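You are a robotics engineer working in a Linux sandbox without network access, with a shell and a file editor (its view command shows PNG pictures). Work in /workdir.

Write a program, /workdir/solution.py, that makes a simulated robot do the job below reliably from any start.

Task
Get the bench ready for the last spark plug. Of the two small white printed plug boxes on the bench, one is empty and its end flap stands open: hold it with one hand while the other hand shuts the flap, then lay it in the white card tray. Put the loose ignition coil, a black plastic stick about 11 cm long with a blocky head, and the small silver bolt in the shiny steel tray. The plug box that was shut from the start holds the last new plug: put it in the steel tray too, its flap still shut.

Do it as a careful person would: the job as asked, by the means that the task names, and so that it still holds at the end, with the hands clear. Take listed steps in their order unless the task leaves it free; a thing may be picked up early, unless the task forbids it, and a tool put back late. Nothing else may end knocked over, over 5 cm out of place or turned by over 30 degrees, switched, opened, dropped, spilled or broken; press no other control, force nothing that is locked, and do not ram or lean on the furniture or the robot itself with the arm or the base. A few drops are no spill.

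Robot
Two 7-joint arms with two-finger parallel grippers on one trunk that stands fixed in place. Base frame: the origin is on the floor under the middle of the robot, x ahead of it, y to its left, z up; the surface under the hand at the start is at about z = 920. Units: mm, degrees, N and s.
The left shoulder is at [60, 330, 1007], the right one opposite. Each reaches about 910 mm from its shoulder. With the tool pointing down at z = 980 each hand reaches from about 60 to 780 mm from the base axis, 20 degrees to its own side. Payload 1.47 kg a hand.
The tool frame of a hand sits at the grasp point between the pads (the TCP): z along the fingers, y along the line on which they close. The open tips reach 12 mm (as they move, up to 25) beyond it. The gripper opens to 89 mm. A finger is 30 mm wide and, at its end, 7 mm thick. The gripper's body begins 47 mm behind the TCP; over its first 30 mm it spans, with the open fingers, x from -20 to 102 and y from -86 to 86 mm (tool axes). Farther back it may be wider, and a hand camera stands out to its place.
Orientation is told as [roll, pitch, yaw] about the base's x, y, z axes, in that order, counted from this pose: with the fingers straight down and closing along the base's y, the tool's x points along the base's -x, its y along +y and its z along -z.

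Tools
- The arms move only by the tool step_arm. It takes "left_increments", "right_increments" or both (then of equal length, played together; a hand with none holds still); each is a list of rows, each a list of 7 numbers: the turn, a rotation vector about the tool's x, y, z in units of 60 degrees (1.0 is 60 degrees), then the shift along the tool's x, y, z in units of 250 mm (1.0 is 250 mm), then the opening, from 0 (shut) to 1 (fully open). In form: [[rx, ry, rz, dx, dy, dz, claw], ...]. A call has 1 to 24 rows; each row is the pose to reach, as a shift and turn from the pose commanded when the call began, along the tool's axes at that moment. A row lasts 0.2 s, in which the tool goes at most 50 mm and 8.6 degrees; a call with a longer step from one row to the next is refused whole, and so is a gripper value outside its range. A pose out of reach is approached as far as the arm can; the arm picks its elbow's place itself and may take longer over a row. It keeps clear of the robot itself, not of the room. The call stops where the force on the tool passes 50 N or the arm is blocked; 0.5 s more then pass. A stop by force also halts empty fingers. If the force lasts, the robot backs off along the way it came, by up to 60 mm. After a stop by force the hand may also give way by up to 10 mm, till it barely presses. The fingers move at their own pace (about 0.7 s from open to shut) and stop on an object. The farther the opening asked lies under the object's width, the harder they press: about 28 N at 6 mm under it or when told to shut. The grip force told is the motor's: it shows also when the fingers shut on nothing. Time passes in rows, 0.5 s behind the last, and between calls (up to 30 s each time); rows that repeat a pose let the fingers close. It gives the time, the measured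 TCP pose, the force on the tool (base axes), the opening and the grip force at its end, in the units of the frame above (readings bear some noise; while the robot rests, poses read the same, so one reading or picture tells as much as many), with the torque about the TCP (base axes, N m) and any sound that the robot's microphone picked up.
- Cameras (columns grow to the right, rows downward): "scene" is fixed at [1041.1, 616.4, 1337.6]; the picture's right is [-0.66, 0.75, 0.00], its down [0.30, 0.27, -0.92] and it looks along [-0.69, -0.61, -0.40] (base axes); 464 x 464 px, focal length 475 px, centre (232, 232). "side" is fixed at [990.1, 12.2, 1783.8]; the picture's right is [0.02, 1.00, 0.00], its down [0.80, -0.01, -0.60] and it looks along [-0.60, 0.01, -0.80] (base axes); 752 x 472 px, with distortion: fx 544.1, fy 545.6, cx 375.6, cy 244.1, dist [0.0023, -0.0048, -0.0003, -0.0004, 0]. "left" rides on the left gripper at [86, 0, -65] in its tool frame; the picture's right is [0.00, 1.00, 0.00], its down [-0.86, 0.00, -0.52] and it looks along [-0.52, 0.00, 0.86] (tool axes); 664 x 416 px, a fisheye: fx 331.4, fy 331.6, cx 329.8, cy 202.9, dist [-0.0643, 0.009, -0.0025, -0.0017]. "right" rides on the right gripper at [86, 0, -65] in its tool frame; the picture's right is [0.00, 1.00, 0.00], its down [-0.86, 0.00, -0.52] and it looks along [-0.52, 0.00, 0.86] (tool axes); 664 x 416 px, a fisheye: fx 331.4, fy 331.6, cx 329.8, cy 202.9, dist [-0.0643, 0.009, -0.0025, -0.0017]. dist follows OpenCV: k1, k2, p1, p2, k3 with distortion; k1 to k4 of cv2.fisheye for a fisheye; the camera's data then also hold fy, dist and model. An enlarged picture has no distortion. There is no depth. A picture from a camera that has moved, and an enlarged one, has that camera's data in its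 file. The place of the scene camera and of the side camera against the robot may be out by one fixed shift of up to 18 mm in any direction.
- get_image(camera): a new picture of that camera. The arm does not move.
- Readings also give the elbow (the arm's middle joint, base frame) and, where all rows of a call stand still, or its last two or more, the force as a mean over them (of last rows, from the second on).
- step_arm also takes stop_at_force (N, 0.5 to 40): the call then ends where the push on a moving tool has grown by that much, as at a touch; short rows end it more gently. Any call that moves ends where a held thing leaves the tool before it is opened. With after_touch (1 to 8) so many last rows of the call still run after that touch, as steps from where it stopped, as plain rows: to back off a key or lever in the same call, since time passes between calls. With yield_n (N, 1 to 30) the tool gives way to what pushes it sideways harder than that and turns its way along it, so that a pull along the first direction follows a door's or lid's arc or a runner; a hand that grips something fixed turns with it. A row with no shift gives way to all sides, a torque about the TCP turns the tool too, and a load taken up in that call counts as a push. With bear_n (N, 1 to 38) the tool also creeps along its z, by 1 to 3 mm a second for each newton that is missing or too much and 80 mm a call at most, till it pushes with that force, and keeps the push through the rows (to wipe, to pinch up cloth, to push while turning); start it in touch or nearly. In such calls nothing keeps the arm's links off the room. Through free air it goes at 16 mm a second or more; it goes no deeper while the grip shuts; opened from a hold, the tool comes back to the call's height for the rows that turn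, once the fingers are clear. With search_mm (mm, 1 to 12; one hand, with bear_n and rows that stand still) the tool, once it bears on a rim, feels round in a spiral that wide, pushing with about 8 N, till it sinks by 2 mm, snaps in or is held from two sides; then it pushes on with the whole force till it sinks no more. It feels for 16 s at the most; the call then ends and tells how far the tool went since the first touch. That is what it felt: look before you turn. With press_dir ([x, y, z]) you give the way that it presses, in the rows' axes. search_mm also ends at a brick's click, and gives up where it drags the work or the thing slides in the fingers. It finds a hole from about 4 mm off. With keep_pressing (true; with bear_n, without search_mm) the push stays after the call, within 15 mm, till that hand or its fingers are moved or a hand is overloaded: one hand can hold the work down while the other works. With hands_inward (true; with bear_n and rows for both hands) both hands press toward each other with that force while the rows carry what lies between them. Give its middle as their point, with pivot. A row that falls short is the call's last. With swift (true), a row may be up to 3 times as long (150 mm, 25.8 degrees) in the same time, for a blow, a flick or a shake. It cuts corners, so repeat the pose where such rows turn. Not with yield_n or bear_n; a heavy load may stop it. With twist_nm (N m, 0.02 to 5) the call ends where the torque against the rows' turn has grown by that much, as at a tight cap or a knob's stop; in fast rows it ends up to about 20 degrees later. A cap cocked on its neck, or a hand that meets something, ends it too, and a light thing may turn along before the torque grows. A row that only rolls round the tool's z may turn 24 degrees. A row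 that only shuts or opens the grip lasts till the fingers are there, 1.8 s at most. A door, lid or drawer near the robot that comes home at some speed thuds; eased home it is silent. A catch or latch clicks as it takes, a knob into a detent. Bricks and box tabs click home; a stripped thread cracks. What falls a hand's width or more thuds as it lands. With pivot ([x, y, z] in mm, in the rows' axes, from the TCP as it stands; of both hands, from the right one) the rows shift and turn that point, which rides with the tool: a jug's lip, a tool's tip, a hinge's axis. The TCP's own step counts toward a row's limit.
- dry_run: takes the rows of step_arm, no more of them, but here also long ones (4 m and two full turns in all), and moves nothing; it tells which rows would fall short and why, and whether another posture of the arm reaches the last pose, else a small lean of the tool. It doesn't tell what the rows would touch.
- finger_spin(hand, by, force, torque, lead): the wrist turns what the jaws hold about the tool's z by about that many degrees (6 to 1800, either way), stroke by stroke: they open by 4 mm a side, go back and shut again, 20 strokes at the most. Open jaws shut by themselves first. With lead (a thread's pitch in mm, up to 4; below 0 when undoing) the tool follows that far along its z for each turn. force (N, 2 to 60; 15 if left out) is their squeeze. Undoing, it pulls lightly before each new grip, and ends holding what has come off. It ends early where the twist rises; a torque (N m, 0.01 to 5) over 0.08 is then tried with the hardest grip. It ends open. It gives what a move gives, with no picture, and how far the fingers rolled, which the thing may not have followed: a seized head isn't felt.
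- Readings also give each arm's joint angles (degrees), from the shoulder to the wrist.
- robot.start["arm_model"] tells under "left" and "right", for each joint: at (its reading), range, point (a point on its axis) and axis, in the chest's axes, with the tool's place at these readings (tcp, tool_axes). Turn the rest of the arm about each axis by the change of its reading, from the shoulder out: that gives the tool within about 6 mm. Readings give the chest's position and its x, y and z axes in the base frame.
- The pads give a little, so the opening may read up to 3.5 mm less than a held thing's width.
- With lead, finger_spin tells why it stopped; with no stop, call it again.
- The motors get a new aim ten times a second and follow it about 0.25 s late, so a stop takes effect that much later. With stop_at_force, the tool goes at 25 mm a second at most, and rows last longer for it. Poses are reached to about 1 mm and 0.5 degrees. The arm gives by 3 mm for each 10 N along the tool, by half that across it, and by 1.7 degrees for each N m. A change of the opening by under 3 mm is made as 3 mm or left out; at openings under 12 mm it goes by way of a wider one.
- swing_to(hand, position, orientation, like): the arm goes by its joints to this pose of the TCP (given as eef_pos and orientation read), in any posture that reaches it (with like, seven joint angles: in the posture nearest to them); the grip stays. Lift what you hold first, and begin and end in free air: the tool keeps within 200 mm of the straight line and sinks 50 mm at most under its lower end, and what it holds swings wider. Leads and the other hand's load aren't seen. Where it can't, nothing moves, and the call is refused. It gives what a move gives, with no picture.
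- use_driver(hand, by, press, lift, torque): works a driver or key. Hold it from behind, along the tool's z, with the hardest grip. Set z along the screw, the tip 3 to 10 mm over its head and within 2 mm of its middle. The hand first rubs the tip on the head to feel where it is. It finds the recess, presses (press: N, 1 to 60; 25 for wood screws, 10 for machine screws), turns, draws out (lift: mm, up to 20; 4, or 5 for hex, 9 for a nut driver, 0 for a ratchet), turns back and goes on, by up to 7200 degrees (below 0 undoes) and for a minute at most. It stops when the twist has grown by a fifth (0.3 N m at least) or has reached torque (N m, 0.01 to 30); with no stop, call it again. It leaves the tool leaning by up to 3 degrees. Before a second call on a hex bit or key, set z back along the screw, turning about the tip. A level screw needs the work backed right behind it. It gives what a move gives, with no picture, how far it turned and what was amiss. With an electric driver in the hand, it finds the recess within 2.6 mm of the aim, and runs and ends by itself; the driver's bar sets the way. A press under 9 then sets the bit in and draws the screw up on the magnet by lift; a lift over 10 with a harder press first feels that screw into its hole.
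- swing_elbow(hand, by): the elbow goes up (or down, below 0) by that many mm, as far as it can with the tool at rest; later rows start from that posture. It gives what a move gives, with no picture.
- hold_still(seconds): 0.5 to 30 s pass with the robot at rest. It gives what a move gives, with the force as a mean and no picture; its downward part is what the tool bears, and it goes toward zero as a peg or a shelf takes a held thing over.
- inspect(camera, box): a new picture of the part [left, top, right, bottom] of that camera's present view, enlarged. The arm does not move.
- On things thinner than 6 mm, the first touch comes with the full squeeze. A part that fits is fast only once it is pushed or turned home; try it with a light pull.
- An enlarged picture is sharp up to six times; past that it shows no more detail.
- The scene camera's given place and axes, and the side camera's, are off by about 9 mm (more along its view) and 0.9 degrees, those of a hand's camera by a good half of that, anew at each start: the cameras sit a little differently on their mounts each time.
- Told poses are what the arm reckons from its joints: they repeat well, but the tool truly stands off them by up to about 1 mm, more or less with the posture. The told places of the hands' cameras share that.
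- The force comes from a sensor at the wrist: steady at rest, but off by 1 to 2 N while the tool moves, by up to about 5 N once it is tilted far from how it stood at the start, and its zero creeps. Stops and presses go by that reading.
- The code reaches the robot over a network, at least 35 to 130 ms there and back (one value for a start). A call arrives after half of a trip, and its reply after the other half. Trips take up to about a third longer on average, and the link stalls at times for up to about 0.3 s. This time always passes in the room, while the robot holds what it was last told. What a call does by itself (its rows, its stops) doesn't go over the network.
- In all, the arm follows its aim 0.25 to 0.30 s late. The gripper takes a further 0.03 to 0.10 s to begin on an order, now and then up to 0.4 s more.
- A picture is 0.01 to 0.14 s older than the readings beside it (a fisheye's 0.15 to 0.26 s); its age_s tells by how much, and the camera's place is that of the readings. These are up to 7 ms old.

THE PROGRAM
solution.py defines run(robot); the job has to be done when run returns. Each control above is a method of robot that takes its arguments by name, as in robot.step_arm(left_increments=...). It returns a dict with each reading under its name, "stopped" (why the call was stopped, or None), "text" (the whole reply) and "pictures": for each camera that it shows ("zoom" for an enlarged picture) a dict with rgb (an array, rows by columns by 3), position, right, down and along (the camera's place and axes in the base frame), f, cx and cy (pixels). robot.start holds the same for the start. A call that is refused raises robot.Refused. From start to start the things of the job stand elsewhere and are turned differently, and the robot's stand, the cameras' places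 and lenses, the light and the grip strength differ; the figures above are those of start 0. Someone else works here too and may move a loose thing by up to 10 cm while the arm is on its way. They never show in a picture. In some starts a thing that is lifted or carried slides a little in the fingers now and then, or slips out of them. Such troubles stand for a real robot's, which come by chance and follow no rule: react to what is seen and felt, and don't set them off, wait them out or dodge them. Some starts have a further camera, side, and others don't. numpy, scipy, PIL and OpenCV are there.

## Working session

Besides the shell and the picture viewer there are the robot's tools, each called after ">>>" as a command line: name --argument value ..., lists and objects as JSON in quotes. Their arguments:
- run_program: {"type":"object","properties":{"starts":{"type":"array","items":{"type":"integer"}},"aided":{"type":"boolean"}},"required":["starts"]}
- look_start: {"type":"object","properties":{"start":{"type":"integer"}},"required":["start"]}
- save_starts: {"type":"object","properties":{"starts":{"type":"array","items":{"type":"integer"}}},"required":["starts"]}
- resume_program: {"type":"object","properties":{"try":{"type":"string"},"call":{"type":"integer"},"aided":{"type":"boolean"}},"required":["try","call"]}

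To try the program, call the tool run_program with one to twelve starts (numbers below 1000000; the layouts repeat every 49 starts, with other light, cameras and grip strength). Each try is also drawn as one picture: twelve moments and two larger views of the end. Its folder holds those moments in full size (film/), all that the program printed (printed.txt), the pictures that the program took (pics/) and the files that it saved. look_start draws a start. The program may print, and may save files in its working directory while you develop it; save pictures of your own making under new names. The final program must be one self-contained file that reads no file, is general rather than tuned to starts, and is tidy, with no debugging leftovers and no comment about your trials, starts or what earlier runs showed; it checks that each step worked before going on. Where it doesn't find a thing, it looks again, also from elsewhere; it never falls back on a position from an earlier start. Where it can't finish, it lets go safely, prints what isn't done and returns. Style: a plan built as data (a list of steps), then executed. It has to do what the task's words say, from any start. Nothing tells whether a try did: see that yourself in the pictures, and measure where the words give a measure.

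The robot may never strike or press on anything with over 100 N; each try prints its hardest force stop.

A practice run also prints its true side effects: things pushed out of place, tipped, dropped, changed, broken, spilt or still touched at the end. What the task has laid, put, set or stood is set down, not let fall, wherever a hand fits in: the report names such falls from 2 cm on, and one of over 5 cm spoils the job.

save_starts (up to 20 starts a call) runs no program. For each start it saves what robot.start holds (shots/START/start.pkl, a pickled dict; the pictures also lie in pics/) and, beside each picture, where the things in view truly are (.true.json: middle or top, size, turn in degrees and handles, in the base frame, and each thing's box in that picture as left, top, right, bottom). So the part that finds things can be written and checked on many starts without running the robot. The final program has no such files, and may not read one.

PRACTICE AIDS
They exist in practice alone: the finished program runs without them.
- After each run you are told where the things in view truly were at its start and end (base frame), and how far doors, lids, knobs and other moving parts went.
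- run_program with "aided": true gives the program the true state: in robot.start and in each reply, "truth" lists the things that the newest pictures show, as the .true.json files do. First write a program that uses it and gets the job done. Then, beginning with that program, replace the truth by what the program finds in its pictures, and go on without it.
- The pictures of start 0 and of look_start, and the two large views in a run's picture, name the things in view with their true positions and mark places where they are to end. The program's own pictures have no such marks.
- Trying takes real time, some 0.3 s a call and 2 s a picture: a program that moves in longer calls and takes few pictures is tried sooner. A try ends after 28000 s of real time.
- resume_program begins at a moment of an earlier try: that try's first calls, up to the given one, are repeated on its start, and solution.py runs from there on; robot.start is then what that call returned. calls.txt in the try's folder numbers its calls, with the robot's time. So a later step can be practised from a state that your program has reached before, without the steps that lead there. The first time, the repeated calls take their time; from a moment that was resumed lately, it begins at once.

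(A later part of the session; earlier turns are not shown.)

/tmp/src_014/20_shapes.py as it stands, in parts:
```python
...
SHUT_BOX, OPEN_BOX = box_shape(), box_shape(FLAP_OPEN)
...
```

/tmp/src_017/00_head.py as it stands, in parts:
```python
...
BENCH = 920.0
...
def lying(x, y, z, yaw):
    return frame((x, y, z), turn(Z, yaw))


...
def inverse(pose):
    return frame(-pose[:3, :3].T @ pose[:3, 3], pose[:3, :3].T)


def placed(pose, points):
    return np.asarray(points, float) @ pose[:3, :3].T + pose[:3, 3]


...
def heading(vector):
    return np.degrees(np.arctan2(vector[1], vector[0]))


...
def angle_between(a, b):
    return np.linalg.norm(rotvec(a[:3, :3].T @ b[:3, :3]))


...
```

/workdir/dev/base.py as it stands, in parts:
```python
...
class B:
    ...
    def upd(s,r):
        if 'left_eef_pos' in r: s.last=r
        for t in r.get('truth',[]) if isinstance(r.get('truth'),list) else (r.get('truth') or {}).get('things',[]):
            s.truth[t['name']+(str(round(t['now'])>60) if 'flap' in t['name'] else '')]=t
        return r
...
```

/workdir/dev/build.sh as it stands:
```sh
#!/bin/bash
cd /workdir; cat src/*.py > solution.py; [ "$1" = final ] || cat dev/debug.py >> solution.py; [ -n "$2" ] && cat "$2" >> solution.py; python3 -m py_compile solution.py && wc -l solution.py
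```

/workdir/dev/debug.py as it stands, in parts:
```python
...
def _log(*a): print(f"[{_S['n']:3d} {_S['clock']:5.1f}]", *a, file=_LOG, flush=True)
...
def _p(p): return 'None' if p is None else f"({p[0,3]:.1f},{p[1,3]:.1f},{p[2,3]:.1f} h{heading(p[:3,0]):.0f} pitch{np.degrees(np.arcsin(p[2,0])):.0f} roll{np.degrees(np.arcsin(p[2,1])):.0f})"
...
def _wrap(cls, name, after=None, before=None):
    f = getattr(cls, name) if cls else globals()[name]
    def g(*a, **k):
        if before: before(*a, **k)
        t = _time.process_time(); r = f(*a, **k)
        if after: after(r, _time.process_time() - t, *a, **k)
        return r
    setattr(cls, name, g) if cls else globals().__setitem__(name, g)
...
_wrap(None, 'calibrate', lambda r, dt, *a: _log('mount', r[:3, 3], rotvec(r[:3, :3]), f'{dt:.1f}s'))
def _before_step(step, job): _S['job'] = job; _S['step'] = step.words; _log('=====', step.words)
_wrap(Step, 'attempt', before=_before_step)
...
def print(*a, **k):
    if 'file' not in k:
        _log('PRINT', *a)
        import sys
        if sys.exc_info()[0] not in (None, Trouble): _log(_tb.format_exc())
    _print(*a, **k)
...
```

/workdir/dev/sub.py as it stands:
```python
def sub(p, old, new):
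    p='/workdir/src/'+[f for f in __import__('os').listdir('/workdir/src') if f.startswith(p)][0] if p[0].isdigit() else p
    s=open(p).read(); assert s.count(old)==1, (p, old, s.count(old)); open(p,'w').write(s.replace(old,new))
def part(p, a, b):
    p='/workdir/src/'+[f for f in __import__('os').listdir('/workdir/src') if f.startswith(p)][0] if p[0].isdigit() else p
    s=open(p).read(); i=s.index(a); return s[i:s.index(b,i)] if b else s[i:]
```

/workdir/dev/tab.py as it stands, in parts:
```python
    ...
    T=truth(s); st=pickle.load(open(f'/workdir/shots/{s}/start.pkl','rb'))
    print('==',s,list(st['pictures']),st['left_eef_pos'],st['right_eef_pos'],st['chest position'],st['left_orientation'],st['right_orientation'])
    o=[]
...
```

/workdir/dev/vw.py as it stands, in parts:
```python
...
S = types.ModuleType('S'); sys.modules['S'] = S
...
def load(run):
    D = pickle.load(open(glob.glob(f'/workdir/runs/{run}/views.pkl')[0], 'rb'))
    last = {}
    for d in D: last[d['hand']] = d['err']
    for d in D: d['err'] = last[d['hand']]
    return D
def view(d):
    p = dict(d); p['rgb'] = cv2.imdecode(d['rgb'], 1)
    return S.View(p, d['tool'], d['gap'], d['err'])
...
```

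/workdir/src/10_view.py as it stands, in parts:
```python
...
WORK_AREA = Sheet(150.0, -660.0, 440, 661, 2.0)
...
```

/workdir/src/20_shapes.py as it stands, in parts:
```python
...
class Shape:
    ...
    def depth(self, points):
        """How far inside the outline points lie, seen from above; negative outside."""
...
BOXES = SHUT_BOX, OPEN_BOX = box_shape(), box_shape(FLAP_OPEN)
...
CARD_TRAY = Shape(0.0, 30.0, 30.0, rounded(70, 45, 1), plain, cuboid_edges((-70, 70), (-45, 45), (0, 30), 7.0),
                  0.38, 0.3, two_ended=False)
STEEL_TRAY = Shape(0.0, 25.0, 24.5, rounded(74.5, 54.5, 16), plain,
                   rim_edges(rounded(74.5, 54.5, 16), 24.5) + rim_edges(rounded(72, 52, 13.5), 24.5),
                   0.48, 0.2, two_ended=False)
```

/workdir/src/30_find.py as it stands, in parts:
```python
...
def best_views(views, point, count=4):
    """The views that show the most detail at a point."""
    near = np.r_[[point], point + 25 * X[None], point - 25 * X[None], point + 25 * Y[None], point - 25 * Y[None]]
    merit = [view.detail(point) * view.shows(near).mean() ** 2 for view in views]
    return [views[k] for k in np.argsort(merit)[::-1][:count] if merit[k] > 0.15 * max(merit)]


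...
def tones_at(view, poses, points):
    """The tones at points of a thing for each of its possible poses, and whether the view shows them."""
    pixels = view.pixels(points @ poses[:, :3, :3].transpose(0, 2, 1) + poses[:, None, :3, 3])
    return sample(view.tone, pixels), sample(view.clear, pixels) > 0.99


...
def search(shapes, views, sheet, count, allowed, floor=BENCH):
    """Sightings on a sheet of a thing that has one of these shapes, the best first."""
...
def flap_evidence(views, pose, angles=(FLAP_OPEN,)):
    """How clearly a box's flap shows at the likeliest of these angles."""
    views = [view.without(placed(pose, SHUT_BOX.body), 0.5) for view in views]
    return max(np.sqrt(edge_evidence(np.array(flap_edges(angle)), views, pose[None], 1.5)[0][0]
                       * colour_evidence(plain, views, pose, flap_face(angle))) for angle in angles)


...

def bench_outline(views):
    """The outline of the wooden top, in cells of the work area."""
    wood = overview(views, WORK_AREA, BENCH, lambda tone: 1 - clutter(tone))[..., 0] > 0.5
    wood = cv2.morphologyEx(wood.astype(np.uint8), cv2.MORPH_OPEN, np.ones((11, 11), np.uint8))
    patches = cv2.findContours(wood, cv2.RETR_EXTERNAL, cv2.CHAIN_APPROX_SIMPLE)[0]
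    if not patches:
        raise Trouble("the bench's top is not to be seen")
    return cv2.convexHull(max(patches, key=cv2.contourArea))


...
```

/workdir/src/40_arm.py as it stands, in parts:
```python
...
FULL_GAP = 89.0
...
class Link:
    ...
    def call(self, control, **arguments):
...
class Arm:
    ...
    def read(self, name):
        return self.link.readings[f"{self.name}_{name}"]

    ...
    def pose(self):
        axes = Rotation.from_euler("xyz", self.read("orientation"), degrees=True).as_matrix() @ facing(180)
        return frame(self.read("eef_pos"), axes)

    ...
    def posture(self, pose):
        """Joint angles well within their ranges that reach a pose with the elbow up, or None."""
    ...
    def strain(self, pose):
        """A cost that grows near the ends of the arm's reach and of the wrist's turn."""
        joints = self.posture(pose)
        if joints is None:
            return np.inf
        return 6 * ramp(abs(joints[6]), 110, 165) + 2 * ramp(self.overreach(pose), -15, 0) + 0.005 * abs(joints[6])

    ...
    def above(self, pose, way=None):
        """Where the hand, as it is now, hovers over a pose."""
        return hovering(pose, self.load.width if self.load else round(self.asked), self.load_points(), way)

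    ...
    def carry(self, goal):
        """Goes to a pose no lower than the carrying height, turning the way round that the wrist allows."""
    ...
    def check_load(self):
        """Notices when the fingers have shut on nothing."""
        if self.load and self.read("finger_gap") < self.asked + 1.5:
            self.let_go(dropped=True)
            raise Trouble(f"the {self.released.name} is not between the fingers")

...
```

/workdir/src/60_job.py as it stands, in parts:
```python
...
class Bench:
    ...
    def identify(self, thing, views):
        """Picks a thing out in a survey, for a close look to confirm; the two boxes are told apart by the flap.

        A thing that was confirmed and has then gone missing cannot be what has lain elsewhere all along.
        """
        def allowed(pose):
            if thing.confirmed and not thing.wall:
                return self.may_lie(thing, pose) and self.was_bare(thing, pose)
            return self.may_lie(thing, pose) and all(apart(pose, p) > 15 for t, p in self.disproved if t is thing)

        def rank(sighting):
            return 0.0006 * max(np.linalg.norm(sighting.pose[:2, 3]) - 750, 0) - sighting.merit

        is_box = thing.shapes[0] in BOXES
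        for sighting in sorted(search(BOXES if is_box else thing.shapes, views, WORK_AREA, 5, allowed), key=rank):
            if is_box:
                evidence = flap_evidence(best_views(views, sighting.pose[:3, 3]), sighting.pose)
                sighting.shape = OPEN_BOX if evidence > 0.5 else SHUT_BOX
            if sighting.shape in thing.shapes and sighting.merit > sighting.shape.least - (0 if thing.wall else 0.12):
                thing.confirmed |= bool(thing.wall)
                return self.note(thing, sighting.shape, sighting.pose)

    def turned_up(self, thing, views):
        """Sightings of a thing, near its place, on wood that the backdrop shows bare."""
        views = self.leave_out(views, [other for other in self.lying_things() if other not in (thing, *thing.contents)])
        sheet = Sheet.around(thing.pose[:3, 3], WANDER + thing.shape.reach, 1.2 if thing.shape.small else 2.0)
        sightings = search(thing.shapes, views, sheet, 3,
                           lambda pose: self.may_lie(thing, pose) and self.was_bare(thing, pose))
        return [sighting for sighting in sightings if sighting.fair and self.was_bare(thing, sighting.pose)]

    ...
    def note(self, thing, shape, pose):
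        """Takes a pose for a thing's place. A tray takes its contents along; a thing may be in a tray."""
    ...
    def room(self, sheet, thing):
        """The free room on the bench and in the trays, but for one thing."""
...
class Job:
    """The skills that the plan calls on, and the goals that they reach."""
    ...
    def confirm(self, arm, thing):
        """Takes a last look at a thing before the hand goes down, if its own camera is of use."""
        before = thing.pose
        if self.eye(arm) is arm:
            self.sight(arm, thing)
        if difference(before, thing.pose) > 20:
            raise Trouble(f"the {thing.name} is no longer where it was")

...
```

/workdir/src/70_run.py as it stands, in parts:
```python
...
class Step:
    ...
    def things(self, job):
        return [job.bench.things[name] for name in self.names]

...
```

```bash
cd /workdir && cat > dev/shine.py <<'E'
import sys; sys.path.insert(0,'/workdir/dev')
from vw import *
import os
from multiprocessing import Pool
def one(run):
    D=load(run); ds=[d for d in D if d['tag']=='look over the bench']; views=[view(d) for d in ds]; out=run
    for n,sh in (('steel parts tray',S.STEEL_TRAY),('white card tray',S.CARD_TRAY)):
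        t=ds[-1]['truth'][n]; p=S.lying(*t['centre'][:2],920,t['yaw']); r=[]
        for v in S.best_views(views,p[:3,3]):
            tone,ok=S.tones_at(v,p[None],S.CARD_TRAY.inner); l=tone[0,ok[0],1]
            if len(l)>50: r.append((np.percentile(l,5),np.percentile(l,90)-np.percentile(l,5)))
        r=np.array(r); out+=f" | {n[:5]} p5 {r[:,0]} spread {r[:,1]}"
    return out
if __name__=='__main__':
    runs=[r for r in sorted(os.listdir('/workdir/runs')) if r[:3] in sys.argv[1:]]
    for l in Pool(2).map(one,runs): print(l[4:])
E
python3 dev/shine.py 014 016 017
```

```text
start11 | steel p5 [-0.65 -0.63 -0.5  -0.53] spread [1.21 1.21 1.09 0.78] | white p5 [-0.19 -0.1  -0.2   0.01] spread [0.68 0.46 0.68 0.43]
start22 | steel p5 [-0.54 -0.23 -1.24 -0.6 ] spread [1.12 0.81 1.8  0.59] | white p5 [-0.06 -0.13 -0.12 -0.17] spread [0.49 0.61 0.55 0.64]
start32 | steel p5 [-0.85 -0.59 -1.05 -0.64] spread [1.52 1.27 1.7  0.81] | white p5 [-0.11 -0.08] spread [0.56 0.57]
start4 | steel p5 [-0.27  0.37 -0.75 -0.45] spread [0.66 0.22 1.46 0.7 ] | white p5 [-0.06 -0.1  -0.13 -0.13] spread [0.55 0.54 0.56 0.44]
start46 | steel p5 [-0.99 -0.09 -0.97 -0.55] spread [1.71 0.81 1.69 0.94] | white p5 [ 0.05 -0.09 -0.03  0.05] spread [0.5  0.62 0.54 0.47]
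start8 | steel p5 [-0.6  -1.37 -0.91] spread [1.33 1.91 0.93] | white p5 [-0.18 -0.05 -0.22 -0.05] spread [0.67 0.54 0.68 0.5 ]
start102 | steel p5 [-0.45 -0.66 -0.49 -0.96] spread [0.84 0.94 1.06 1.37] | white p5 [-0.01 -0.17 -0.13  0.08] spread [0.46 0.73 0.63 0.32]
start103 | steel p5 [-0.38 -0.63] spread [0.91 0.65] | white p5 [ 0.03  0.05  0.04 -0.1 ] spread [0.51 0.43 0.47 0.61]
start104 | steel p5 [-1.34 -0.28 -1.1  -0.43] spread [1.92 0.9  1.61 0.75] | white p5 [-0.14 -0.03 -0.15 -0.27] spread [0.53 0.39 0.58 0.63]
start105 | steel p5 [-1.31 -0.35 -0.86 -0.65] spread [1.79 0.92 1.07 0.56] | white p5 [ 0.    0.11 -0.08  0.21] spread [0.45 0.4  0.57 0.33]
start107 | steel p5 [-0.67 -0.87 -0.79 -1.2 ] spread [1.09 1.48 0.88 1.5 ] | white p5 [-0.41  0.   -0.16 -0.17] spread [0.76 0.46 0.41 0.37]
start108 | steel p5 [-0.15  0.08 -0.89 -0.86] spread [0.71 0.66 1.64 1.28] | white p5 [-0.11  0.01 -0.11 -0.03] spread [0.45 0.49 0.62 0.47]
start109 | steel p5 [-0.78 -0.71 -0.44 -0.41] spread [1.19 1.2  1.   0.9 ] | white p5 [ 0.18 -0.11  0.03 -0.06] spread [0.33 0.56 0.47 0.5 ]
start111 | steel p5 [-0.67  0.06 -0.68 -0.53] spread [1.17 0.47 1.23 1.  ] | white p5 [-0.21  0.08 -0.45  0.04] spread [0.59 0.41 0.86 0.38]
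start112 | steel p5 [-1.29 -0.01 -0.8  -1.39] spread [1.65 0.79 1.33 1.63] | white p5 [ 0.04 -0.2  -0.14 -0.21] spread [0.47 0.67 0.58 0.64]
start113 | steel p5 [-0.28 -0.23 -0.71 -0.79] spread [0.78 0.88 1.27 1.14] | white p5 [-0.06 -0.17 -0.25 -0.1 ] spread [0.47 0.45 0.66 0.5 ]
start114 | steel p5 [-0.51  0.16 -0.55 -0.85] spread [1.11 0.46 1.19 1.24] | white p5 [-0.    0.04 -0.04 -0.08] spread [0.48 0.46 0.53 0.5 ]
start115 | steel p5 [-0.67 -0.21 -1.3  -0.65] spread [1.26 0.8  1.56 1.24] | white p5 [0.   0.09 0.3 ] spread [0.46 0.41 0.3 ]
start116 | steel p5 [-0.48 -0.91 -1.29 -0.81] spread [0.96 1.6  1.42 0.7 ] | white p5 [-0.09 -0.03 -0.1 ] spread [0.57 0.48 0.58]
start117 | steel p5 [-0.03 -0.07 -1.28 -1.13] spread [0.52 0.53 1.78 1.67] | white p5 [-0.31 -0.32 -0.14 -0.1 ] spread [0.57 0.64 0.43 0.42]
start118 | steel p5 [-1.24 -0.46 -0.92 -0.55] spread [1.29 0.49 0.94 0.56] | white p5 [-0.16  0.05 -0.05 -0.16] spread [0.63 0.49 0.53 0.64]
start119 | steel p5 [-0.9  -1.14 -0.81 -0.67] spread [1.4  1.61 1.4  1.29] | white p5 [-0.16 -0.18] spread [0.62 0.58]
start121 | steel p5 [-0.25 -0.99 -1.44 -0.6 ] spread [0.87 1.48 2.   1.05] | white p5 [-0.28 -0.34 -0.21 -0.11] spread [0.47 0.67 0.48 0.41]
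start122 | steel p5 [-0.35 -0.42 -0.64 -0.71] spread [0.67 1.12 1.29 1.14] | white p5 [-0.05 -0.   -0.15 -0.04] spread [0.37 0.52 0.47 0.59]
```

```bash
cd /workdir && python3 - <<'E'
exec(open('dev/sub.py').read())
sub('30','''def bench_outline(views):''','''def shine_evidence(views, pose):
    """How widely the lightness within a tray spreads: steel mirrors both the lamps and the dark of the room."""
    spreads = []
    for view in views:
        tone, shows = tones_at(view, pose[None], CARD_TRAY.inner)
        if shows.mean() > 0.2:
            spreads.append(np.ptp(np.percentile(tone[shows][:, 1], (5, 90))))
    return np.mean(spreads or 0.0)


def true_shape(sighting, views):
    """Tells apart things of much the same outline: the boxes by the flap, the trays by the shine."""
    views = best_views(views, sighting.pose[:3, 3])
    if sighting.shape in BOXES:
        return OPEN_BOX if flap_evidence(views, sighting.pose) > 0.5 else SHUT_BOX
    if sighting.shape is STEEL_TRAY and shine_evidence(views, sighting.pose) < 0.62:
        return CARD_TRAY
    return sighting.shape


def bench_outline(views):''')
sub('60',part('60','        is_box = thing','    def turned_up'),'''        shapes = BOXES if thing.shapes[0] in BOXES else thing.shapes
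        for sighting in sorted(search(shapes, views, WORK_AREA, 5, allowed), key=rank):
            shape = true_shape(sighting, views)
            if shape in thing.shapes and sighting.merit > shape.least - (0.06 if thing.wall else 0.12):
                thing.confirmed |= bool(thing.wall)
                return self.note(thing, shape, sighting.pose)

''')
sub('60','for a close look to confirm; the two boxes are told apart by the flap.','for a close look to confirm.')
sub('20','''                  0.38, 0.3, two_ended=False)''','''                  0.36, 0.3, two_ended=False)''')
E
cat > dev/inject.py <<'E'

# ---- DEV: drop each thing once in an awkward place
_done = set(); _set_down = Job.set_down
_MODES = {'empty box': ['beside', 'across', 'skewrim', 'none'], 'coil': ['across', 'diag', 'beside', 'wall'], 'bolt': ['beside', 'rim', 'card', 'beside'], 'full box': ['ontop', 'beside', 'across', 'skewrim']}
def _iset(self, arm, pose, *a):
    thing = arm.load; name = thing.name; tray = self.bench.things['card tray' if name == 'empty box' else 'steel tray']
    st = self.link.robot.start
    mode = _MODES[name][int(abs(st['right_eef_pos'][0] * 10 + st['left_eef_pos'][1] * 10)) % 4]
    if name in _done or a or mode == 'none' or tray.depth((pose @ arm.held)[:3, 3]) < 0:
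        return _set_down(self, arm, pose, *a)
    _done.add(name)
    local = inverse(tray.pose) @ pose @ arm.held; yaw = heading(local[:3, 0]); half = tray.shape.outline[:, 1].max()
    side = np.sign(placed(inverse(tray.pose), arm.shoulder)[1]); w = {'coil': 16, 'bolt': 7}.get(name, 13)
    if mode == 'beside': p = tray.pose @ lying(0, side * (half + w + 2), 0, yaw + 90 * (name == 'bolt'))
    if mode == 'across': p = tray.pose @ lying(25, side * (half + 10), 0, yaw + 70)
    if mode == 'skewrim': p = tray.pose @ lying(0, side * (half - 6), 0, yaw + 25)
    if mode == 'rim': p = tray.pose @ lying(0, side * half, 0, yaw)
    if mode == 'diag': p = tray.pose @ lying(0, 0, 0, yaw + 35)
    if mode == 'wall': p = tray.pose @ lying(local[0, 3], np.sign(local[1, 3]) * (half - 21), 0, yaw)
    if mode == 'ontop': p = tray.pose @ lying(0, -np.sign(local[1, 3]) * 25, 0, yaw + 8)
    if mode == 'card':
        c = self.bench.things['card tray']; p = c.pose @ lying(20, 27, 0, 30)
    p[2, 3] = BENCH + 12
    goals = [arm.above(p @ lying(0, 0, 0, f) @ inverse(arm.held), Z) for f in (0, 180)]
    goal = min(goals, key=lambda g: arm.strain(g) + 0.01 * angle_between(arm.pose, g))
    if arm.posture(goal) is None: return _set_down(self, arm, pose, *a)
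    arm.carry(goal); g = arm.asked / FULL_GAP; key = arm.name + '_increments'
    self.link.call('step_arm', **{key: [[0] * 6 + [g + 0.3]] * 6})
    self.link.call('step_arm', **{key: [[0, 0, 0, 0, 0, -0.1, g + 0.3]]})
    self.link.call('step_arm', **{key: [[0] * 6 + [g]]})
    _log('INJECT', name, mode, _p(p)); arm.check_load()
Job.set_down = _iset
_wrap(Job, 'draw_clear', before=lambda j, arm, t, s: _log('DRAW', t.name, arm.name, s, _p(t.pose)))
E
python3 - <<'E'
import re
s=open('/workdir/dev/debug.py').read()
s=s.replace("def _before_step","_wrap(Job, 'draw_clear', before=lambda j, arm, t, s: _log('DRAW', t.name, arm.name, s, _p(t.pose)))\ndef _before_step")
open('/workdir/dev/debug.py','w').write(s)
s=open('/workdir/dev/inject.py').read()
s=s[:s.index("_wrap(Job, 'draw_clear'")]
open('/workdir/dev/inject.py','w').write(s)
import pickle
for k in range(0,24):
    st=pickle.load(open(f'/workdir/shots/{k}/start.pkl','rb')); print(k,int(abs(st['right_eef_pos'][0] * 10 + st['left_eef_pos'][1] * 10)) % 4,end='; ')
E
dev/build.sh dev dev/inject.py
```

```text
0 1; 1 1; 2 1; 3 1; 4 1; 5 1; 6 3; 7 2; 8 2; 9 1; 10 2; 11 2; 12 3; 13 1; 14 0; 15 2; 16 0; 17 2; 18 2; 19 2; 20 3; 21 3; 22 0; 23 3; 1883 solution.py
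```

>>> run_program --starts '[14,2,7,6]' --aided true

```text
start 14: the program ran to its end; ended at 571 s after 292 calls; force stops 0; side effects: coil bolt was let fall 5 cm into its place; picture: runs/018_start14/film.png
truly, at the start (base frame, mm): number 1 plug box middle [526.0, -287.0, 932.0], turned -91.0 degrees; end flap middle [524.0, -348.0, 953.0], turned to 130.0 degrees (shut 0.0, open 170.0); white card tray middle [334.0, -132.0, 935.0], turned 40.0 degrees; coil bolt middle [355.0, 153.0, 925.0], turned -90.0 degrees; steel parts tray middle [489.0, 279.0, 932.0], turned 67.0 degrees; ignition coil middle [757.0, 339.0, 932.0], turned -82.0 degrees; number 3 plug box middle [700.0, -150.0, 932.0], turned -90.0 degrees; cardboard plug sleeve middle [523.0, -80.0, 927.0], turned -80.0 degrees; cardboard plug sleeve middle [564.0, -154.0, 927.0], turned -150.0 degrees
truly, at the end (base frame, mm): number 1 plug box middle [334.0, -132.0, 936.0], turned -140.0 degrees; end flap middle [296.0, -164.0, 936.0], turned to 0.0 degrees (shut 0.0, open 170.0); white card tray middle [334.0, -132.0, 935.0], turned 40.0 degrees; coil bolt middle [452.0, 342.0, 925.0], turned 138.0 degrees; steel parts tray middle [490.0, 278.0, 932.0], turned 67.0 degrees; ignition coil middle [503.0, 280.0, 936.0], turned 65.0 degrees; number 3 plug box middle [460.0, 294.0, 936.0], turned -119.0 degrees; end flap middle [435.0, 250.0, 937.0], turned to 0.0 degrees (shut 0.0, open 170.0); blue rag middle [594.0, -535.0, 926.0], its own corners [[523.0, -677.0, 923.0], [528.0, -676.0, 929.0], [530.0, -395.0, 929.0], [525.0, -396.0, 923.0]], 53% lying open; red screwdriver middle [635.0, 565.0, 933.0], turned -31.0 degrees
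truly, parts that move: end flap turns from 0 (shut) to 170 (open) degrees: 130 at the start, 0 to 130 on the way, 0 at the end; blue ratchet square drive turns from 0 (shut) to 360 (open) degrees: 0 at the start, 0 to 0 on the way, 0 at the end; blue ratchet reverse lever turns from -25 (shut) to 25 (open) degrees: 25 at the start, 25 to 25 on the way, 25 at the end; end flap turns from 0 (shut) to 170 (open) degrees: 130 at the start, 130 to 130 on the way, 130 at the end; end flap turns from 0 (shut) to 170 (open) degrees: 0 at the start, 0 to 0 on the way, 0 at the end; end flap turns from 0 (shut) to 170 (open) degrees: 130 at the start, 130 to 130 on the way, 130 at the end; end flap turns from 0 (shut) to 170 (open) degrees: 130 at the start, 130 to 130 on the way, 130 at the end; end flap turns from 0 (shut) to 170 (open) degrees: 130 at the start, 11.6 to 130 on the way, 11.6 at the end
Trying to lay the empty box in the card tray: the empty box is not between the fingers.
Trying to lay the empty box in the card tray: the empty box had first to be drawn clear of what lies by it.
Trying to put the coil in the steel tray: the coil is not between the fingers.
Trying to put the coil in the steel tray: the coil is not between the fingers.
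Trying to put the bolt in the steel tray: the bolt is not between the fingers.
Trying to put the full box in the steel tray: the full box is not between the fingers.
Trying to put the full box in the steel tray: the full box had first to be drawn clear of what lies by it.
Trying to put the coil in the steel tray: the coil had first to be drawn clear of what lies by it.
The bench is ready.

start 2: the program ran to its end; ended at 633 s after 324 calls; force stops 0; side effects: plug box is still touched; plug box flap is still touched; plug box was dropped, not set down; picture: runs/018_start2/film.png
truly, at the start (base frame, mm): number 1 plug box middle [645.0, -351.0, 932.0], turned -165.0 degrees; end flap middle [586.0, -366.0, 953.0], turned to 130.0 degrees (shut 0.0, open 170.0); white card tray middle [345.0, -260.0, 935.0], turned -81.0 degrees; coil bolt middle [355.0, 153.0, 925.0], turned -90.0 degrees; steel parts tray middle [468.0, 304.0, 932.0], turned -104.0 degrees; ignition coil middle [757.0, 339.0, 932.0], turned -82.0 degrees; number 3 plug box middle [700.0, -150.0, 932.0], turned -90.0 degrees; cardboard plug sleeve middle [523.0, -80.0, 927.0], turned -80.0 degrees; cardboard plug sleeve middle [564.0, -154.0, 927.0], turned -150.0 degrees
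truly, at the end (base frame, mm): number 1 plug box middle [72.0, -236.0, 752.0], turned -7.0 degrees; end flap middle [122.0, -242.0, 753.0], turned to -0.0 degrees (shut 0.0, open 170.0); white card tray middle [345.0, -260.0, 935.0], turned -81.0 degrees; coil bolt middle [487.0, 251.0, 929.0], turned -136.0 degrees; steel parts tray middle [467.0, 304.0, 932.0], turned -104.0 degrees; ignition coil middle [439.0, 295.0, 947.0], turned -17.0 degrees; number 3 plug box middle [493.0, 315.0, 936.0], turned -104.0 degrees; blue rag middle [594.0, -535.0, 926.0], its own corners [[523.0, -677.0, 923.0], [528.0, -676.0, 929.0], [529.0, -395.0, 929.0], [525.0, -396.0, 923.0]], 53% lying open; end flap middle [481.0, 266.0, 936.0], turned to 0.0 degrees (shut 0.0, open 170.0); red screwdriver middle [635.0, 565.0, 933.0], turned -31.0 degrees
truly, parts that move: end flap turns from 0 (shut) to 170 (open) degrees: 130 at the start, -0 to 130 on the way, -0 at the end; blue ratchet square drive turns from 0 (shut) to 360 (open) degrees: 0 at the start, 0 to 0 on the way, 0 at the end; end flap turns from 0 (shut) to 170 (open) degrees: 130 at the start, 130 to 130 on the way, 130 at the end; end flap turns from 0 (shut) to 170 (open) degrees: 0 at the start, 0 to 0 on the way, 0 at the end; blue ratchet reverse lever turns from -25 (shut) to 25 (open) degrees: 25 at the start, 25 to 25 on the way, 25 at the end; end flap turns from 0 (shut) to 170 (open) degrees: 130 at the start, 130 to 130 on the way, 130 at the end; end flap turns from 0 (shut) to 170 (open) degrees: 130 at the start, 130 to 130 on the way, 130 at the end; end flap turns from 0 (shut) to 170 (open) degrees: 130 at the start, 130 to 130 on the way, 130 at the end
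Trying to lay the empty box in the card tray: the empty box is not between the fingers.
Trying to lay the empty box in the card tray: the left hand fell short of [ 201. -274. 1070.].
Trying to lay the empty box in the card tray: the left hand fell short of [ 201. -274. 1070.].
Trying to lay the empty box in the card tray: the left hand fell short of [ 201. -274. 1070.].
Trying to lay the empty box in the card tray: the left hand fell short of [ 201. -274. 1070.].
Trying to lay the empty box in the card tray: the left hand fell short of [ 201. -274. 1070.].
Trying to lay the empty box in the card tray: the left hand fell short of [ 201. -274. 1070.].
Trying to lay the empty box in the card tray: the left hand fell short of [ 201. -274. 1070.].
Trying to lay the empty box in the card tray: the left hand fell short of [ 201. -274. 1070.].
Trying to lay the empty box in the card tray: the left hand fell short of [ 201. -274. 1070.].
Trying to put the coil in the steel tray: the coil is not between the fingers.
Trying to put the coil in the steel tray: the coil had first to be drawn clear of what lies by it.
Trying to put the coil in the steel tray: the fingers met something above the coil.
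Trying to put the bolt in the steel tray: the bolt is not between the fingers.
Trying to put the full box in the steel tray: the full box is not between the fingers.
Trying to put the full box in the steel tray: the full box had first to be drawn clear of what lies by it.
Trying to put the full box in the steel tray: the fingers hold something wider than the full box.
Trying to put the full box in the steel tray: the fingers hold something wider than the full box.
Trying to put the full box in the steel tray: the fingers hold something wider than the full box.
Trying to put the full box in the steel tray: the full box had first to be drawn clear of what lies by it.
Not done: lay the empty box in the card tray.

start 7: the program ran to its end; ended at 639 s after 319 calls; force stops 0; side effects: tool carton was pushed out of place; picture: runs/018_start7/film.png
truly, at the start (base frame, mm): number 1 plug box middle [393.0, -237.0, 932.0], turned 164.0 degrees; end flap middle [335.0, -220.0, 953.0], turned to 130.0 degrees (shut 0.0, open 170.0); white card tray middle [319.0, -73.0, 935.0], turned 6.0 degrees; coil bolt middle [305.0, 204.0, 925.0], turned -90.0 degrees; steel parts tray middle [428.0, 350.0, 932.0], turned 98.0 degrees; ignition coil middle [707.0, 389.0, 932.0], turned -82.0 degrees; number 3 plug box middle [650.0, -100.0, 932.0], turned -90.0 degrees; cardboard plug sleeve middle [473.0, -30.0, 927.0], turned -80.0 degrees; cardboard plug sleeve middle [514.0, -104.0, 927.0], turned -150.0 degrees; old number 1 spark plug middle [646.0, 216.0, 927.0], turned 113.0 degrees; old number 2 spark plug middle [660.0, 161.0, 927.0], turned 96.0 degrees
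truly, at the end (base frame, mm): number 1 plug box middle [250.0, -117.0, 936.0], turned -167.0 degrees; end flap middle [201.0, -129.0, 936.0], turned to 0.0 degrees (shut 0.0, open 170.0); white card tray middle [263.0, -105.0, 935.0], turned 6.0 degrees; coil bolt middle [295.0, -73.0, 929.0], turned 109.0 degrees; steel parts tray middle [446.0, 352.0, 932.0], turned 103.0 degrees; ignition coil middle [456.0, 365.0, 936.0], turned 112.0 degrees; number 3 plug box middle [428.0, 333.0, 936.0], turned -77.0 degrees; blue rag middle [545.0, -485.0, 926.0], its own corners [[473.0, -627.0, 923.0], [478.0, -626.0, 929.0], [480.0, -345.0, 929.0], [476.0, -346.0, 923.0]], 53% lying open; end flap middle [439.0, 284.0, 937.0], turned to -0.0 degrees (shut 0.0, open 170.0); red screwdriver middle [585.0, 615.0, 933.0], turned -31.0 degrees
truly, parts that move: end flap turns from 0 (shut) to 170 (open) degrees: 130 at the start, 0 to 130 on the way, 0 at the end; blue ratchet square drive turns from 0 (shut) to 360 (open) degrees: 0 at the start, 0 to 0 on the way, 0 at the end; blue ratchet reverse lever turns from -25 (shut) to 25 (open) degrees: 25 at the start, 25 to 25 on the way, 25 at the end; end flap turns from 0 (shut) to 170 (open) degrees: 130 at the start, 130 to 130 on the way, 130 at the end; end flap turns from 0 (shut) to 170 (open) degrees: 0 at the start, 0 to 0 on the way, 0 at the end; end flap turns from 0 (shut) to 170 (open) degrees: 130 at the start, 11.4 to 130 on the way, 11.4 at the end; end flap turns from 0 (shut) to 170 (open) degrees: -0 at the start, -0 to -0 on the way, -0 at the end; end flap turns from 0 (shut) to 170 (open) degrees: 0 at the start, 0 to 0 on the way, 0 at the end
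Trying to lay the empty box in the card tray: the empty box is not between the fingers.
Trying to put the coil in the steel tray: the coil is not between the fingers.
Trying to put the bolt in the steel tray: the bolt is not between the fingers.
Trying to put the bolt in the steel tray: the bolt had first to be drawn clear of what lies by it.
Trying to put the bolt in the steel tray: the bolt had first to be drawn clear of what lies by it.
Trying to put the bolt in the steel tray: the bolt had first to be drawn clear of what lies by it.
Trying to put the bolt in the steel tray: the bolt had first to be drawn clear of what lies by it.
Trying to put the bolt in the steel tray: the bolt had first to be drawn clear of what lies by it.
Trying to put the bolt in the steel tray: the bolt had first to be drawn clear of what lies by it.
Trying to put the bolt in the steel tray: the bolt had first to be drawn clear of what lies by it.
Trying to put the bolt in the steel tray: the bolt had first to be drawn clear of what lies by it.
Trying to put the bolt in the steel tray: the bolt had first to be drawn clear of what lies by it.
Trying to put the full box in the steel tray: the full box is not between the fingers.
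Trying to put the full box in the steel tray: the full box had first to be drawn clear of what lies by it.
Trying to put the full box in the steel tray: the full box had first to be drawn clear of what lies by it.
Not done: put the bolt in the steel tray.

start 6: the program ran to its end; ended at 391 s after 228 calls; force stops 0; side effects: coil bolt was let fall 5 cm into its place; picture: runs/018_start6/film.png
truly, at the start (base frame, mm): number 1 plug box middle [655.0, -240.0, 932.0], turned 120.0 degrees; end flap middle [625.0, -188.0, 953.0], turned to 130.0 degrees (shut 0.0, open 170.0); white card tray middle [309.0, -218.0, 935.0], turned 43.0 degrees; coil bolt middle [305.0, 203.0, 925.0], turned -90.0 degrees; steel parts tray middle [483.0, 297.0, 932.0], turned -176.0 degrees; ignition coil middle [707.0, 389.0, 932.0], turned -82.0 degrees; number 3 plug box middle [650.0, -100.0, 932.0], turned -90.0 degrees; cardboard plug sleeve middle [514.0, -104.0, 927.0], turned -150.0 degrees; cardboard plug sleeve middle [473.0, -30.0, 927.0], turned -80.0 degrees
truly, at the end (base frame, mm): number 1 plug box middle [307.0, -221.0, 936.0], turned -137.0 degrees; end flap middle [270.0, -255.0, 936.0], turned to 0.0 degrees (shut 0.0, open 170.0); white card tray middle [308.0, -219.0, 935.0], turned 43.0 degrees; coil bolt middle [430.0, 361.0, 925.0], turned 95.0 degrees; steel parts tray middle [483.0, 299.0, 932.0], turned -176.0 degrees; ignition coil middle [473.0, 267.0, 942.0], turned -102.0 degrees; number 3 plug box middle [496.0, 311.0, 936.0], turned -173.0 degrees; end flap middle [446.0, 305.0, 936.0], turned to 0.1 degrees (shut 0.0, open 170.0); blue rag middle [544.0, -485.0, 926.0], its own corners [[473.0, -627.0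, 923.0], [478.0, -626.0, 929.0], [480.0, -345.0, 929.0], [476.0, -346.0, 923.0]], 53% lying open; red screwdriver middle [585.0, 615.0, 933.0], turned -31.0 degrees
truly, parts that move: end flap turns from 0 (shut) to 170 (open) degrees: 130 at the start, 0 to 130 on the way, 0 at the end; blue ratchet square drive turns from 0 (shut) to 360 (open) degrees: 0 at the start, 0 to 0 on the way, 0 at the end; blue ratchet reverse lever turns from -25 (shut) to 25 (open) degrees: 25 at the start, 25 to 25 on the way, 25 at the end; end flap turns from 0 (shut) to 170 (open) degrees: 130 at the start, 130 to 130 on the way, 130 at the end; end flap turns from 0 (shut) to 170 (open) degrees: 0 at the start, 0 to 0 on the way, 0 at the end; end flap turns from 0 (shut) to 170 (open) degrees: 130 at the start, 130 to 130 on the way, 130 at the end; end flap turns from 0 (shut) to 170 (open) degrees: 130 at the start, 130 to 130 on the way, 130 at the end; end flap turns from 0 (shut) to 170 (open) degrees: 130 at the start, 130 to 130 on the way, 130 at the end
Trying to put the coil in the steel tray: the coil is no longer where it was.
Trying to put the coil in the steel tray: the coil is not between the fingers.
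Trying to put the coil in the steel tray: the coil had first to be drawn clear of what lies by it.
Trying to put the coil in the steel tray: the coil is not between the fingers.
Trying to put the bolt in the steel tray: the bolt is not between the fingers.
Trying to put the full box in the steel tray: the full box is not between the fingers.
The bench is ready.
```

```bash
cd /workdir && dev/L 018_start14 50 400 | grep -v "=====\|tray M" | cut -c1-185 | head -75
```

```text
[ 55 125.9] mouth 0.00 [(11.6, [450, 30, 1015]), (-0, [451, 28, 1013])]
[ 63 138.1] INJECT empty box beside (294.2,-86.7,932.0 h-140)
[ 63 138.1] PRINT Trying to lay the empty box in the card tray: the empty box is not between the fingers.
[ 67 141.8] spot empty box M0.72* e0.86 m0.98 in0.87 ar0.80 seen1.00 (292.3,-88.4,932.5 h-140) true [293, -88, 932] y-140.0 t0 [[0.74, 0.05, -0.43]]  0.4s
[ 67 141.8] grasp empty box right along -28 flip 180 lean 0 roll 24 skew 0 open 41 crowd 46.7 onward 0.0 4.5s
[ 70 149.7] spot empty box M0.67* e0.77 m0.99 in0.88 ar0.72 seen1.00 (292.6,-88.1,932.5 h-140) true [293, -88, 932] y-140.0 t0 [[0.49, -0.37, -0.42]]  0.4s
[ 70 149.7] grasp empty box right along -28 flip 180 lean 0 roll 24 skew 0 open 41 crowd 48.2 onward 0.0 4.4s
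[ 70 149.7] DRAW empty box right [16.8 62.8  0. ] (292.6,-88.1,932.5 h-140)
[ 79 173.7] spot empty box M0.96* e0.79 m0.99 in0.86 ar0.05 seen1.00 (308.1,-29.5,932.5 h-140) true [309, -30, 932] y-140.0 t0 [[0.96, 0.01, -0.29]]  0.4s
[ 79 173.7] PRINT Trying to lay the empty box in the card tray: the empty box had first to be drawn clear of what lies by it.
[ 79 173.7] grasp empty box right along -35 flip 180 lean 0 roll 0 skew 0 open 41 crowd 0.1 onward 0.0 0.3s
[ 82 177.2] spot empty box M0.96* e0.87 m0.97 in0.88 ar0.22 seen1.00 (308.6,-29.6,932.5 h-140) true [309, -30, 932] y-140.0 t0 [[0.96, 0.05, -0.42]]  0.4s
[ 82 177.2] grasp empty box right along -28 flip 180 lean 0 roll 0 skew 0 open 41 crowd 0.0 onward 0.0 0.2s
[ 85 180.5] spot empty box M0.78* e0.88 m0.91 in0.81 ar0.59 seen1.00 (308.7,-30,932.5 h-140) true [309, -30, 932] y-140.0 t0 [[0.78, 0.16, 0]]  0.4s
[ 92 190.5] set_down empty box tool (354.6,-114.2,950.4 h40) thing (333.2,-132.1,936.0 h-140)
[ 99 202] spot empty box M0.89* e0.73 m0.98 in0.87 ar0.05 seen1.00 (333.7,-132.3,936.0 h-140) true [334, -132, 936] y-140.0 t0 [[-0.39, -0.43, -0.68]]  0.7s
[ 99 202] grasp coil left along 3 flip 0 lean 0 roll -8 skew 0 open 37 crowd 0.0 onward 0.7 0.3s
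[104 212.3] spot coil M0.81* e0.70 m0.74 in0.87 ar0.01 seen1.00 (747.7,336.9,932.0 h99) true [757, 339, 932] y-82.0 t89 [[0.81, -0.21]]  0.7s
[104 212.3] grasp coil left along 3 flip 0 lean 0 roll -8 skew 0 open 37 crowd 0.0 onward 0.7 0.3s
[107 216] spot coil M0.63* e0.69 m0.21 in0.85 ar0.05 seen1.00 (747.3,337.6,932.0 h98) true [757, 339, 932] y-82.0 t89 [[0.63, 0.11, -0.15]]  0.7s
[118 235.8] INJECT coil across (438.9,327.8,932.0 h137)
[118 235.8] PRINT Trying to put the coil in the steel tray: the coil is not between the fingers.
[122 239.5] spot coil M0.66* e0.59 m0.46 in0.98 ar0.06 seen0.99 (411.7,324.4,932.0 h-102) true [413, 322, 943] y164.0 t87 [[0.66, 0.31]]  0.5s
[122 239.5] grasp coil left along 3 flip 0 lean 20 roll 16 skew 0 open 37 crowd 0.6 onward 0.9 1.4s
[125 245.9] spot coil M0.55  e0.64 m0.22 in0.78 ar0.06 seen1.00 (411.7,324.4,932.0 h-104) true [413, 322, 943] y164.0 t87 [[0.52, -0.2]]  0.6s
[125 245.9] grasp coil left along 3 flip 180 lean -10 roll 24 skew 0 open 37 crowd 0.0 onward 0.6 1.7s
[129 255.5] spot coil M0.60* e0.62 m0.33 in0.91 ar0.09 seen1.00 (411,321,932.0 h-105) true [413, 322, 943] y164.0 t87 [[0.48, -0.17]]  0.6s
[133 264.3] PRINT Trying to put the coil in the steel tray: the coil is not between the fingers.
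[137 268] spot coil M0.61* e0.70 m0.23 in0.96 ar0.23 seen0.73 (418.4,323.6,932.0 h-93) true [427, 323, 932] y-94.0 t89 [[0.61]]  0.5s
[137 268] grasp coil left along 3 flip 0 lean 20 roll 16 skew 0 open 37 crowd 27.7 onward 0.9 3.0s
[140 277.4] spot coil M0.69* e0.67 m0.82 in0.72 ar0.07 seen1.00 (417.1,323.9,932.0 h-95) true [427, 323, 932] y-94.0 t89 [[0.54]]  0.5s
[140 277.4] grasp coil left along 3 flip 0 lean 20 roll 24 skew 0 open 30 crowd 0.0 onward 0.9 2.5s
[143 283.3] spot coil M0.62* e0.71 m0.00 in0.94 ar0.10 seen0.90 (416.9,325.9,932.0 h-95) true [427, 323, 932] y-94.0 t89 [[0.54]]  0.5s
[151 300.2] set_down coil tool (503.6,253.4,960.9 h67 pitch20 roll0) thing (506,259.2,935.5 h67)
[159 310.7] spot coil M0.38  e0.43 m0.21 in0.81 ar0.01 seen1.00 (506.1,258.3,935.5 h67) true [501, 262, 936] y62.0 t89 [[]]  0.4s
[159 310.7] grasp bolt left along -4 flip 180 lean 0 roll 0 skew 0 open 28 crowd 0.0 onward 1.4 0.5s
[162 317.5] spot bolt M0.55* e0.60 m0.00 in0.98 ar0.04 seen1.00 (355.6,154.2,924.5 h34) true [355, 153, 925] y-90.0 t81 [[0.55]]  0.5s
[162 317.5] grasp bolt left along -4 flip 180 lean 0 roll 0 skew 0 open 28 crowd 0.0 onward 1.4 0.5s
[165 321.2] spot bolt M0.54* e0.63 m0.00 in0.87 ar0.02 seen1.00 (355,153.9,924.5 h33) true [355, 153, 925] y-90.0 t81 [[0.54, 0.06, -0.09]]  0.5s
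[176 341.8] INJECT bolt beside (431.3,302.4,932.0 h-113)
[176 341.8] PRINT Trying to put the bolt in the steel tray: the bolt is not between the fingers.
[180 345.5] spot bolt NOT SEEN true [452, 342, 925] y138.0 t82 [[0.22, -0.49]]  0.5s
[183 349.6] spot bolt NOT SEEN true [452, 342, 925] y138.0 t82 [[]]  0.4s
[186 353.7] spot bolt NOT SEEN true [452, 342, 925] y138.0 t82 [[]]  0.4s
[189 359] spot bolt NOT SEEN true [452, 342, 925] y138.0 t82 [[]]  0.5s
[189 359] spot bolt NOT SEEN true [452, 342, 925] y138.0 t82 [[-0.17]]  0.6s
[189 359] INTRAY bolt M0.11  e0.35 m0.00 in1.00 ar0.21 seen1.00 (452.5,308.9,928.0 h-128) true [452, 342, 925] y138.0 t82 [[]] 0.2s
[189 359] grasp full box right along 0 flip 0 lean 0 roll 0 skew 0 open 41 crowd 3.7 onward inf 1.7s
[193 368.7] spot full box M0.99* e0.82 m0.91 in0.93 ar0.05 seen1.00 (699.1,-149.4,932.5 h-90) true [700, -150, 932] y-90.0 t0 [[0.99, 0.04, -0.17]]  0.6s
[193 368.7] grasp full box right along 0 flip 0 lean 0 roll 0 skew 0 open 41 crowd 0.0 onward inf 1.1s
[196 373.5] spot full box M0.99* e0.87 m0.94 in0.82 ar0.05 seen1.00 (698.8,-149.8,932.5 h-90) true [700, -150, 932] y-90.0 t0 [[0.98, 0.16, 0.11]]  0.6s
[200 380.8] ASIDE full box
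[200 380.8] set_down full box tool (568.3,-23.8,946.9 h120) thing (568.3,-23.8,932.5 h120)
[209 400.8] spot full box M0.89* e0.79 m0.60 in0.96 ar0.08 seen1.00 (568.1,-22,932.5 h120) true [569, -23, 932] y120.0 t0 [[0.89, 0.14, 0.03]]  0.6s
[209 400.8] grasp full box left along -20 flip 180 lean 0 roll 0 skew 0 open 41 crowd 0.0 onward 4.6 1.4s
[213 409.2] spot full box M0.86* e0.72 m0.94 in0.91 ar0.12 seen1.00 (568.4,-22.4,932.5 h120) true [569, -23, 932] y120.0 t0 [[0.86, 0.05, -0.14]]  0.6s
[213 409.2] grasp full box left along 20 flip 180 lean 0 roll 0 skew 0 open 41 crowd 0.0 onward 4.3 1.1s
[216 413.8] spot full box M0.89* e0.80 m0.88 in0.84 ar0.14 seen1.00 (568.3,-23.3,932.5 h120) true [569, -23, 932] y120.0 t0 [[0.88, -0.05, -0.07]]  0.7s
[227 432.3] INJECT full box ontop (513.4,269.9,932.0 h-104)
[227 432.3] PRINT Trying to put the full box in the steel tray: the full box is not between the fingers.
[231 436.2] spot full box NOT SEEN true [492, 281, 951] y-102.0 t90 [[]]  0.3s
[234 440.5] spot full box NOT SEEN true [492, 281, 951] y-102.0 t90 [[]]  0.3s
[237 444.5] spot full box NOT SEEN true [492, 281, 951] y-102.0 t90 [[]]  0.3s
[240 449.8] spot full box NOT SEEN true [492, 281, 951] y-102.0 t90 [[]]  0.4s
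[240 449.8] spot full box NOT SEEN true [492, 281, 951] y-102.0 t90 [[]]  0.4s
[240 449.8] INTRAY full box M0.10  e0.57 m-0.02 in0.11 ar0.04 seen1.00 (516.6,254.7,936.0 h-113) true [492, 281, 951] y-102.0 t90 [[0.41, 0.36, 0.29, 0.27, 0.27]] 1.7s
[240 449.8] grasp full box left along 20 flip 180 lean 0 roll 24 skew 0 open 41 crowd 40.1 onward 4.3 6.0s
[243 463.7] spot full box NOT SEEN true [492, 281, 951] y-102.0 t90 [[]]  0.4s
[246 467.8] spot full box NOT SEEN true [492, 281, 951] y-102.0 t90 [[]]  0.4s
[249 471.8] spot full box NOT SEEN true [492, 281, 951] y-102.0 t90 [[]]  0.4s
[252 477.2] spot full box NOT SEEN true [492, 281, 951] y-102.0 t90 [[]]  0.3s
[252 477.2] spot full box NOT SEEN true [492, 281, 951] y-102.0 t90 [[]]  0.4s
[252 477.2] INTRAY full box M0.09  e0.56 m-0.01 in0.10 ar0.04 seen1.00 (516.4,254.3,936.0 h-113) true [492, 281, 951] y-102.0 t90 [[0.31, 0.29, 0.28, 0.27, 0.26]] 1.7s
[252 477.2] grasp full box left along 20 flip 180 lean 0 roll 24 skew 0 open 41 crowd 39.1 onward 4.3 6.1s
[253 489.9] DRAW full box left [-43.3  25.    0. ] (516.4,254.3,936.0 h-113)
```

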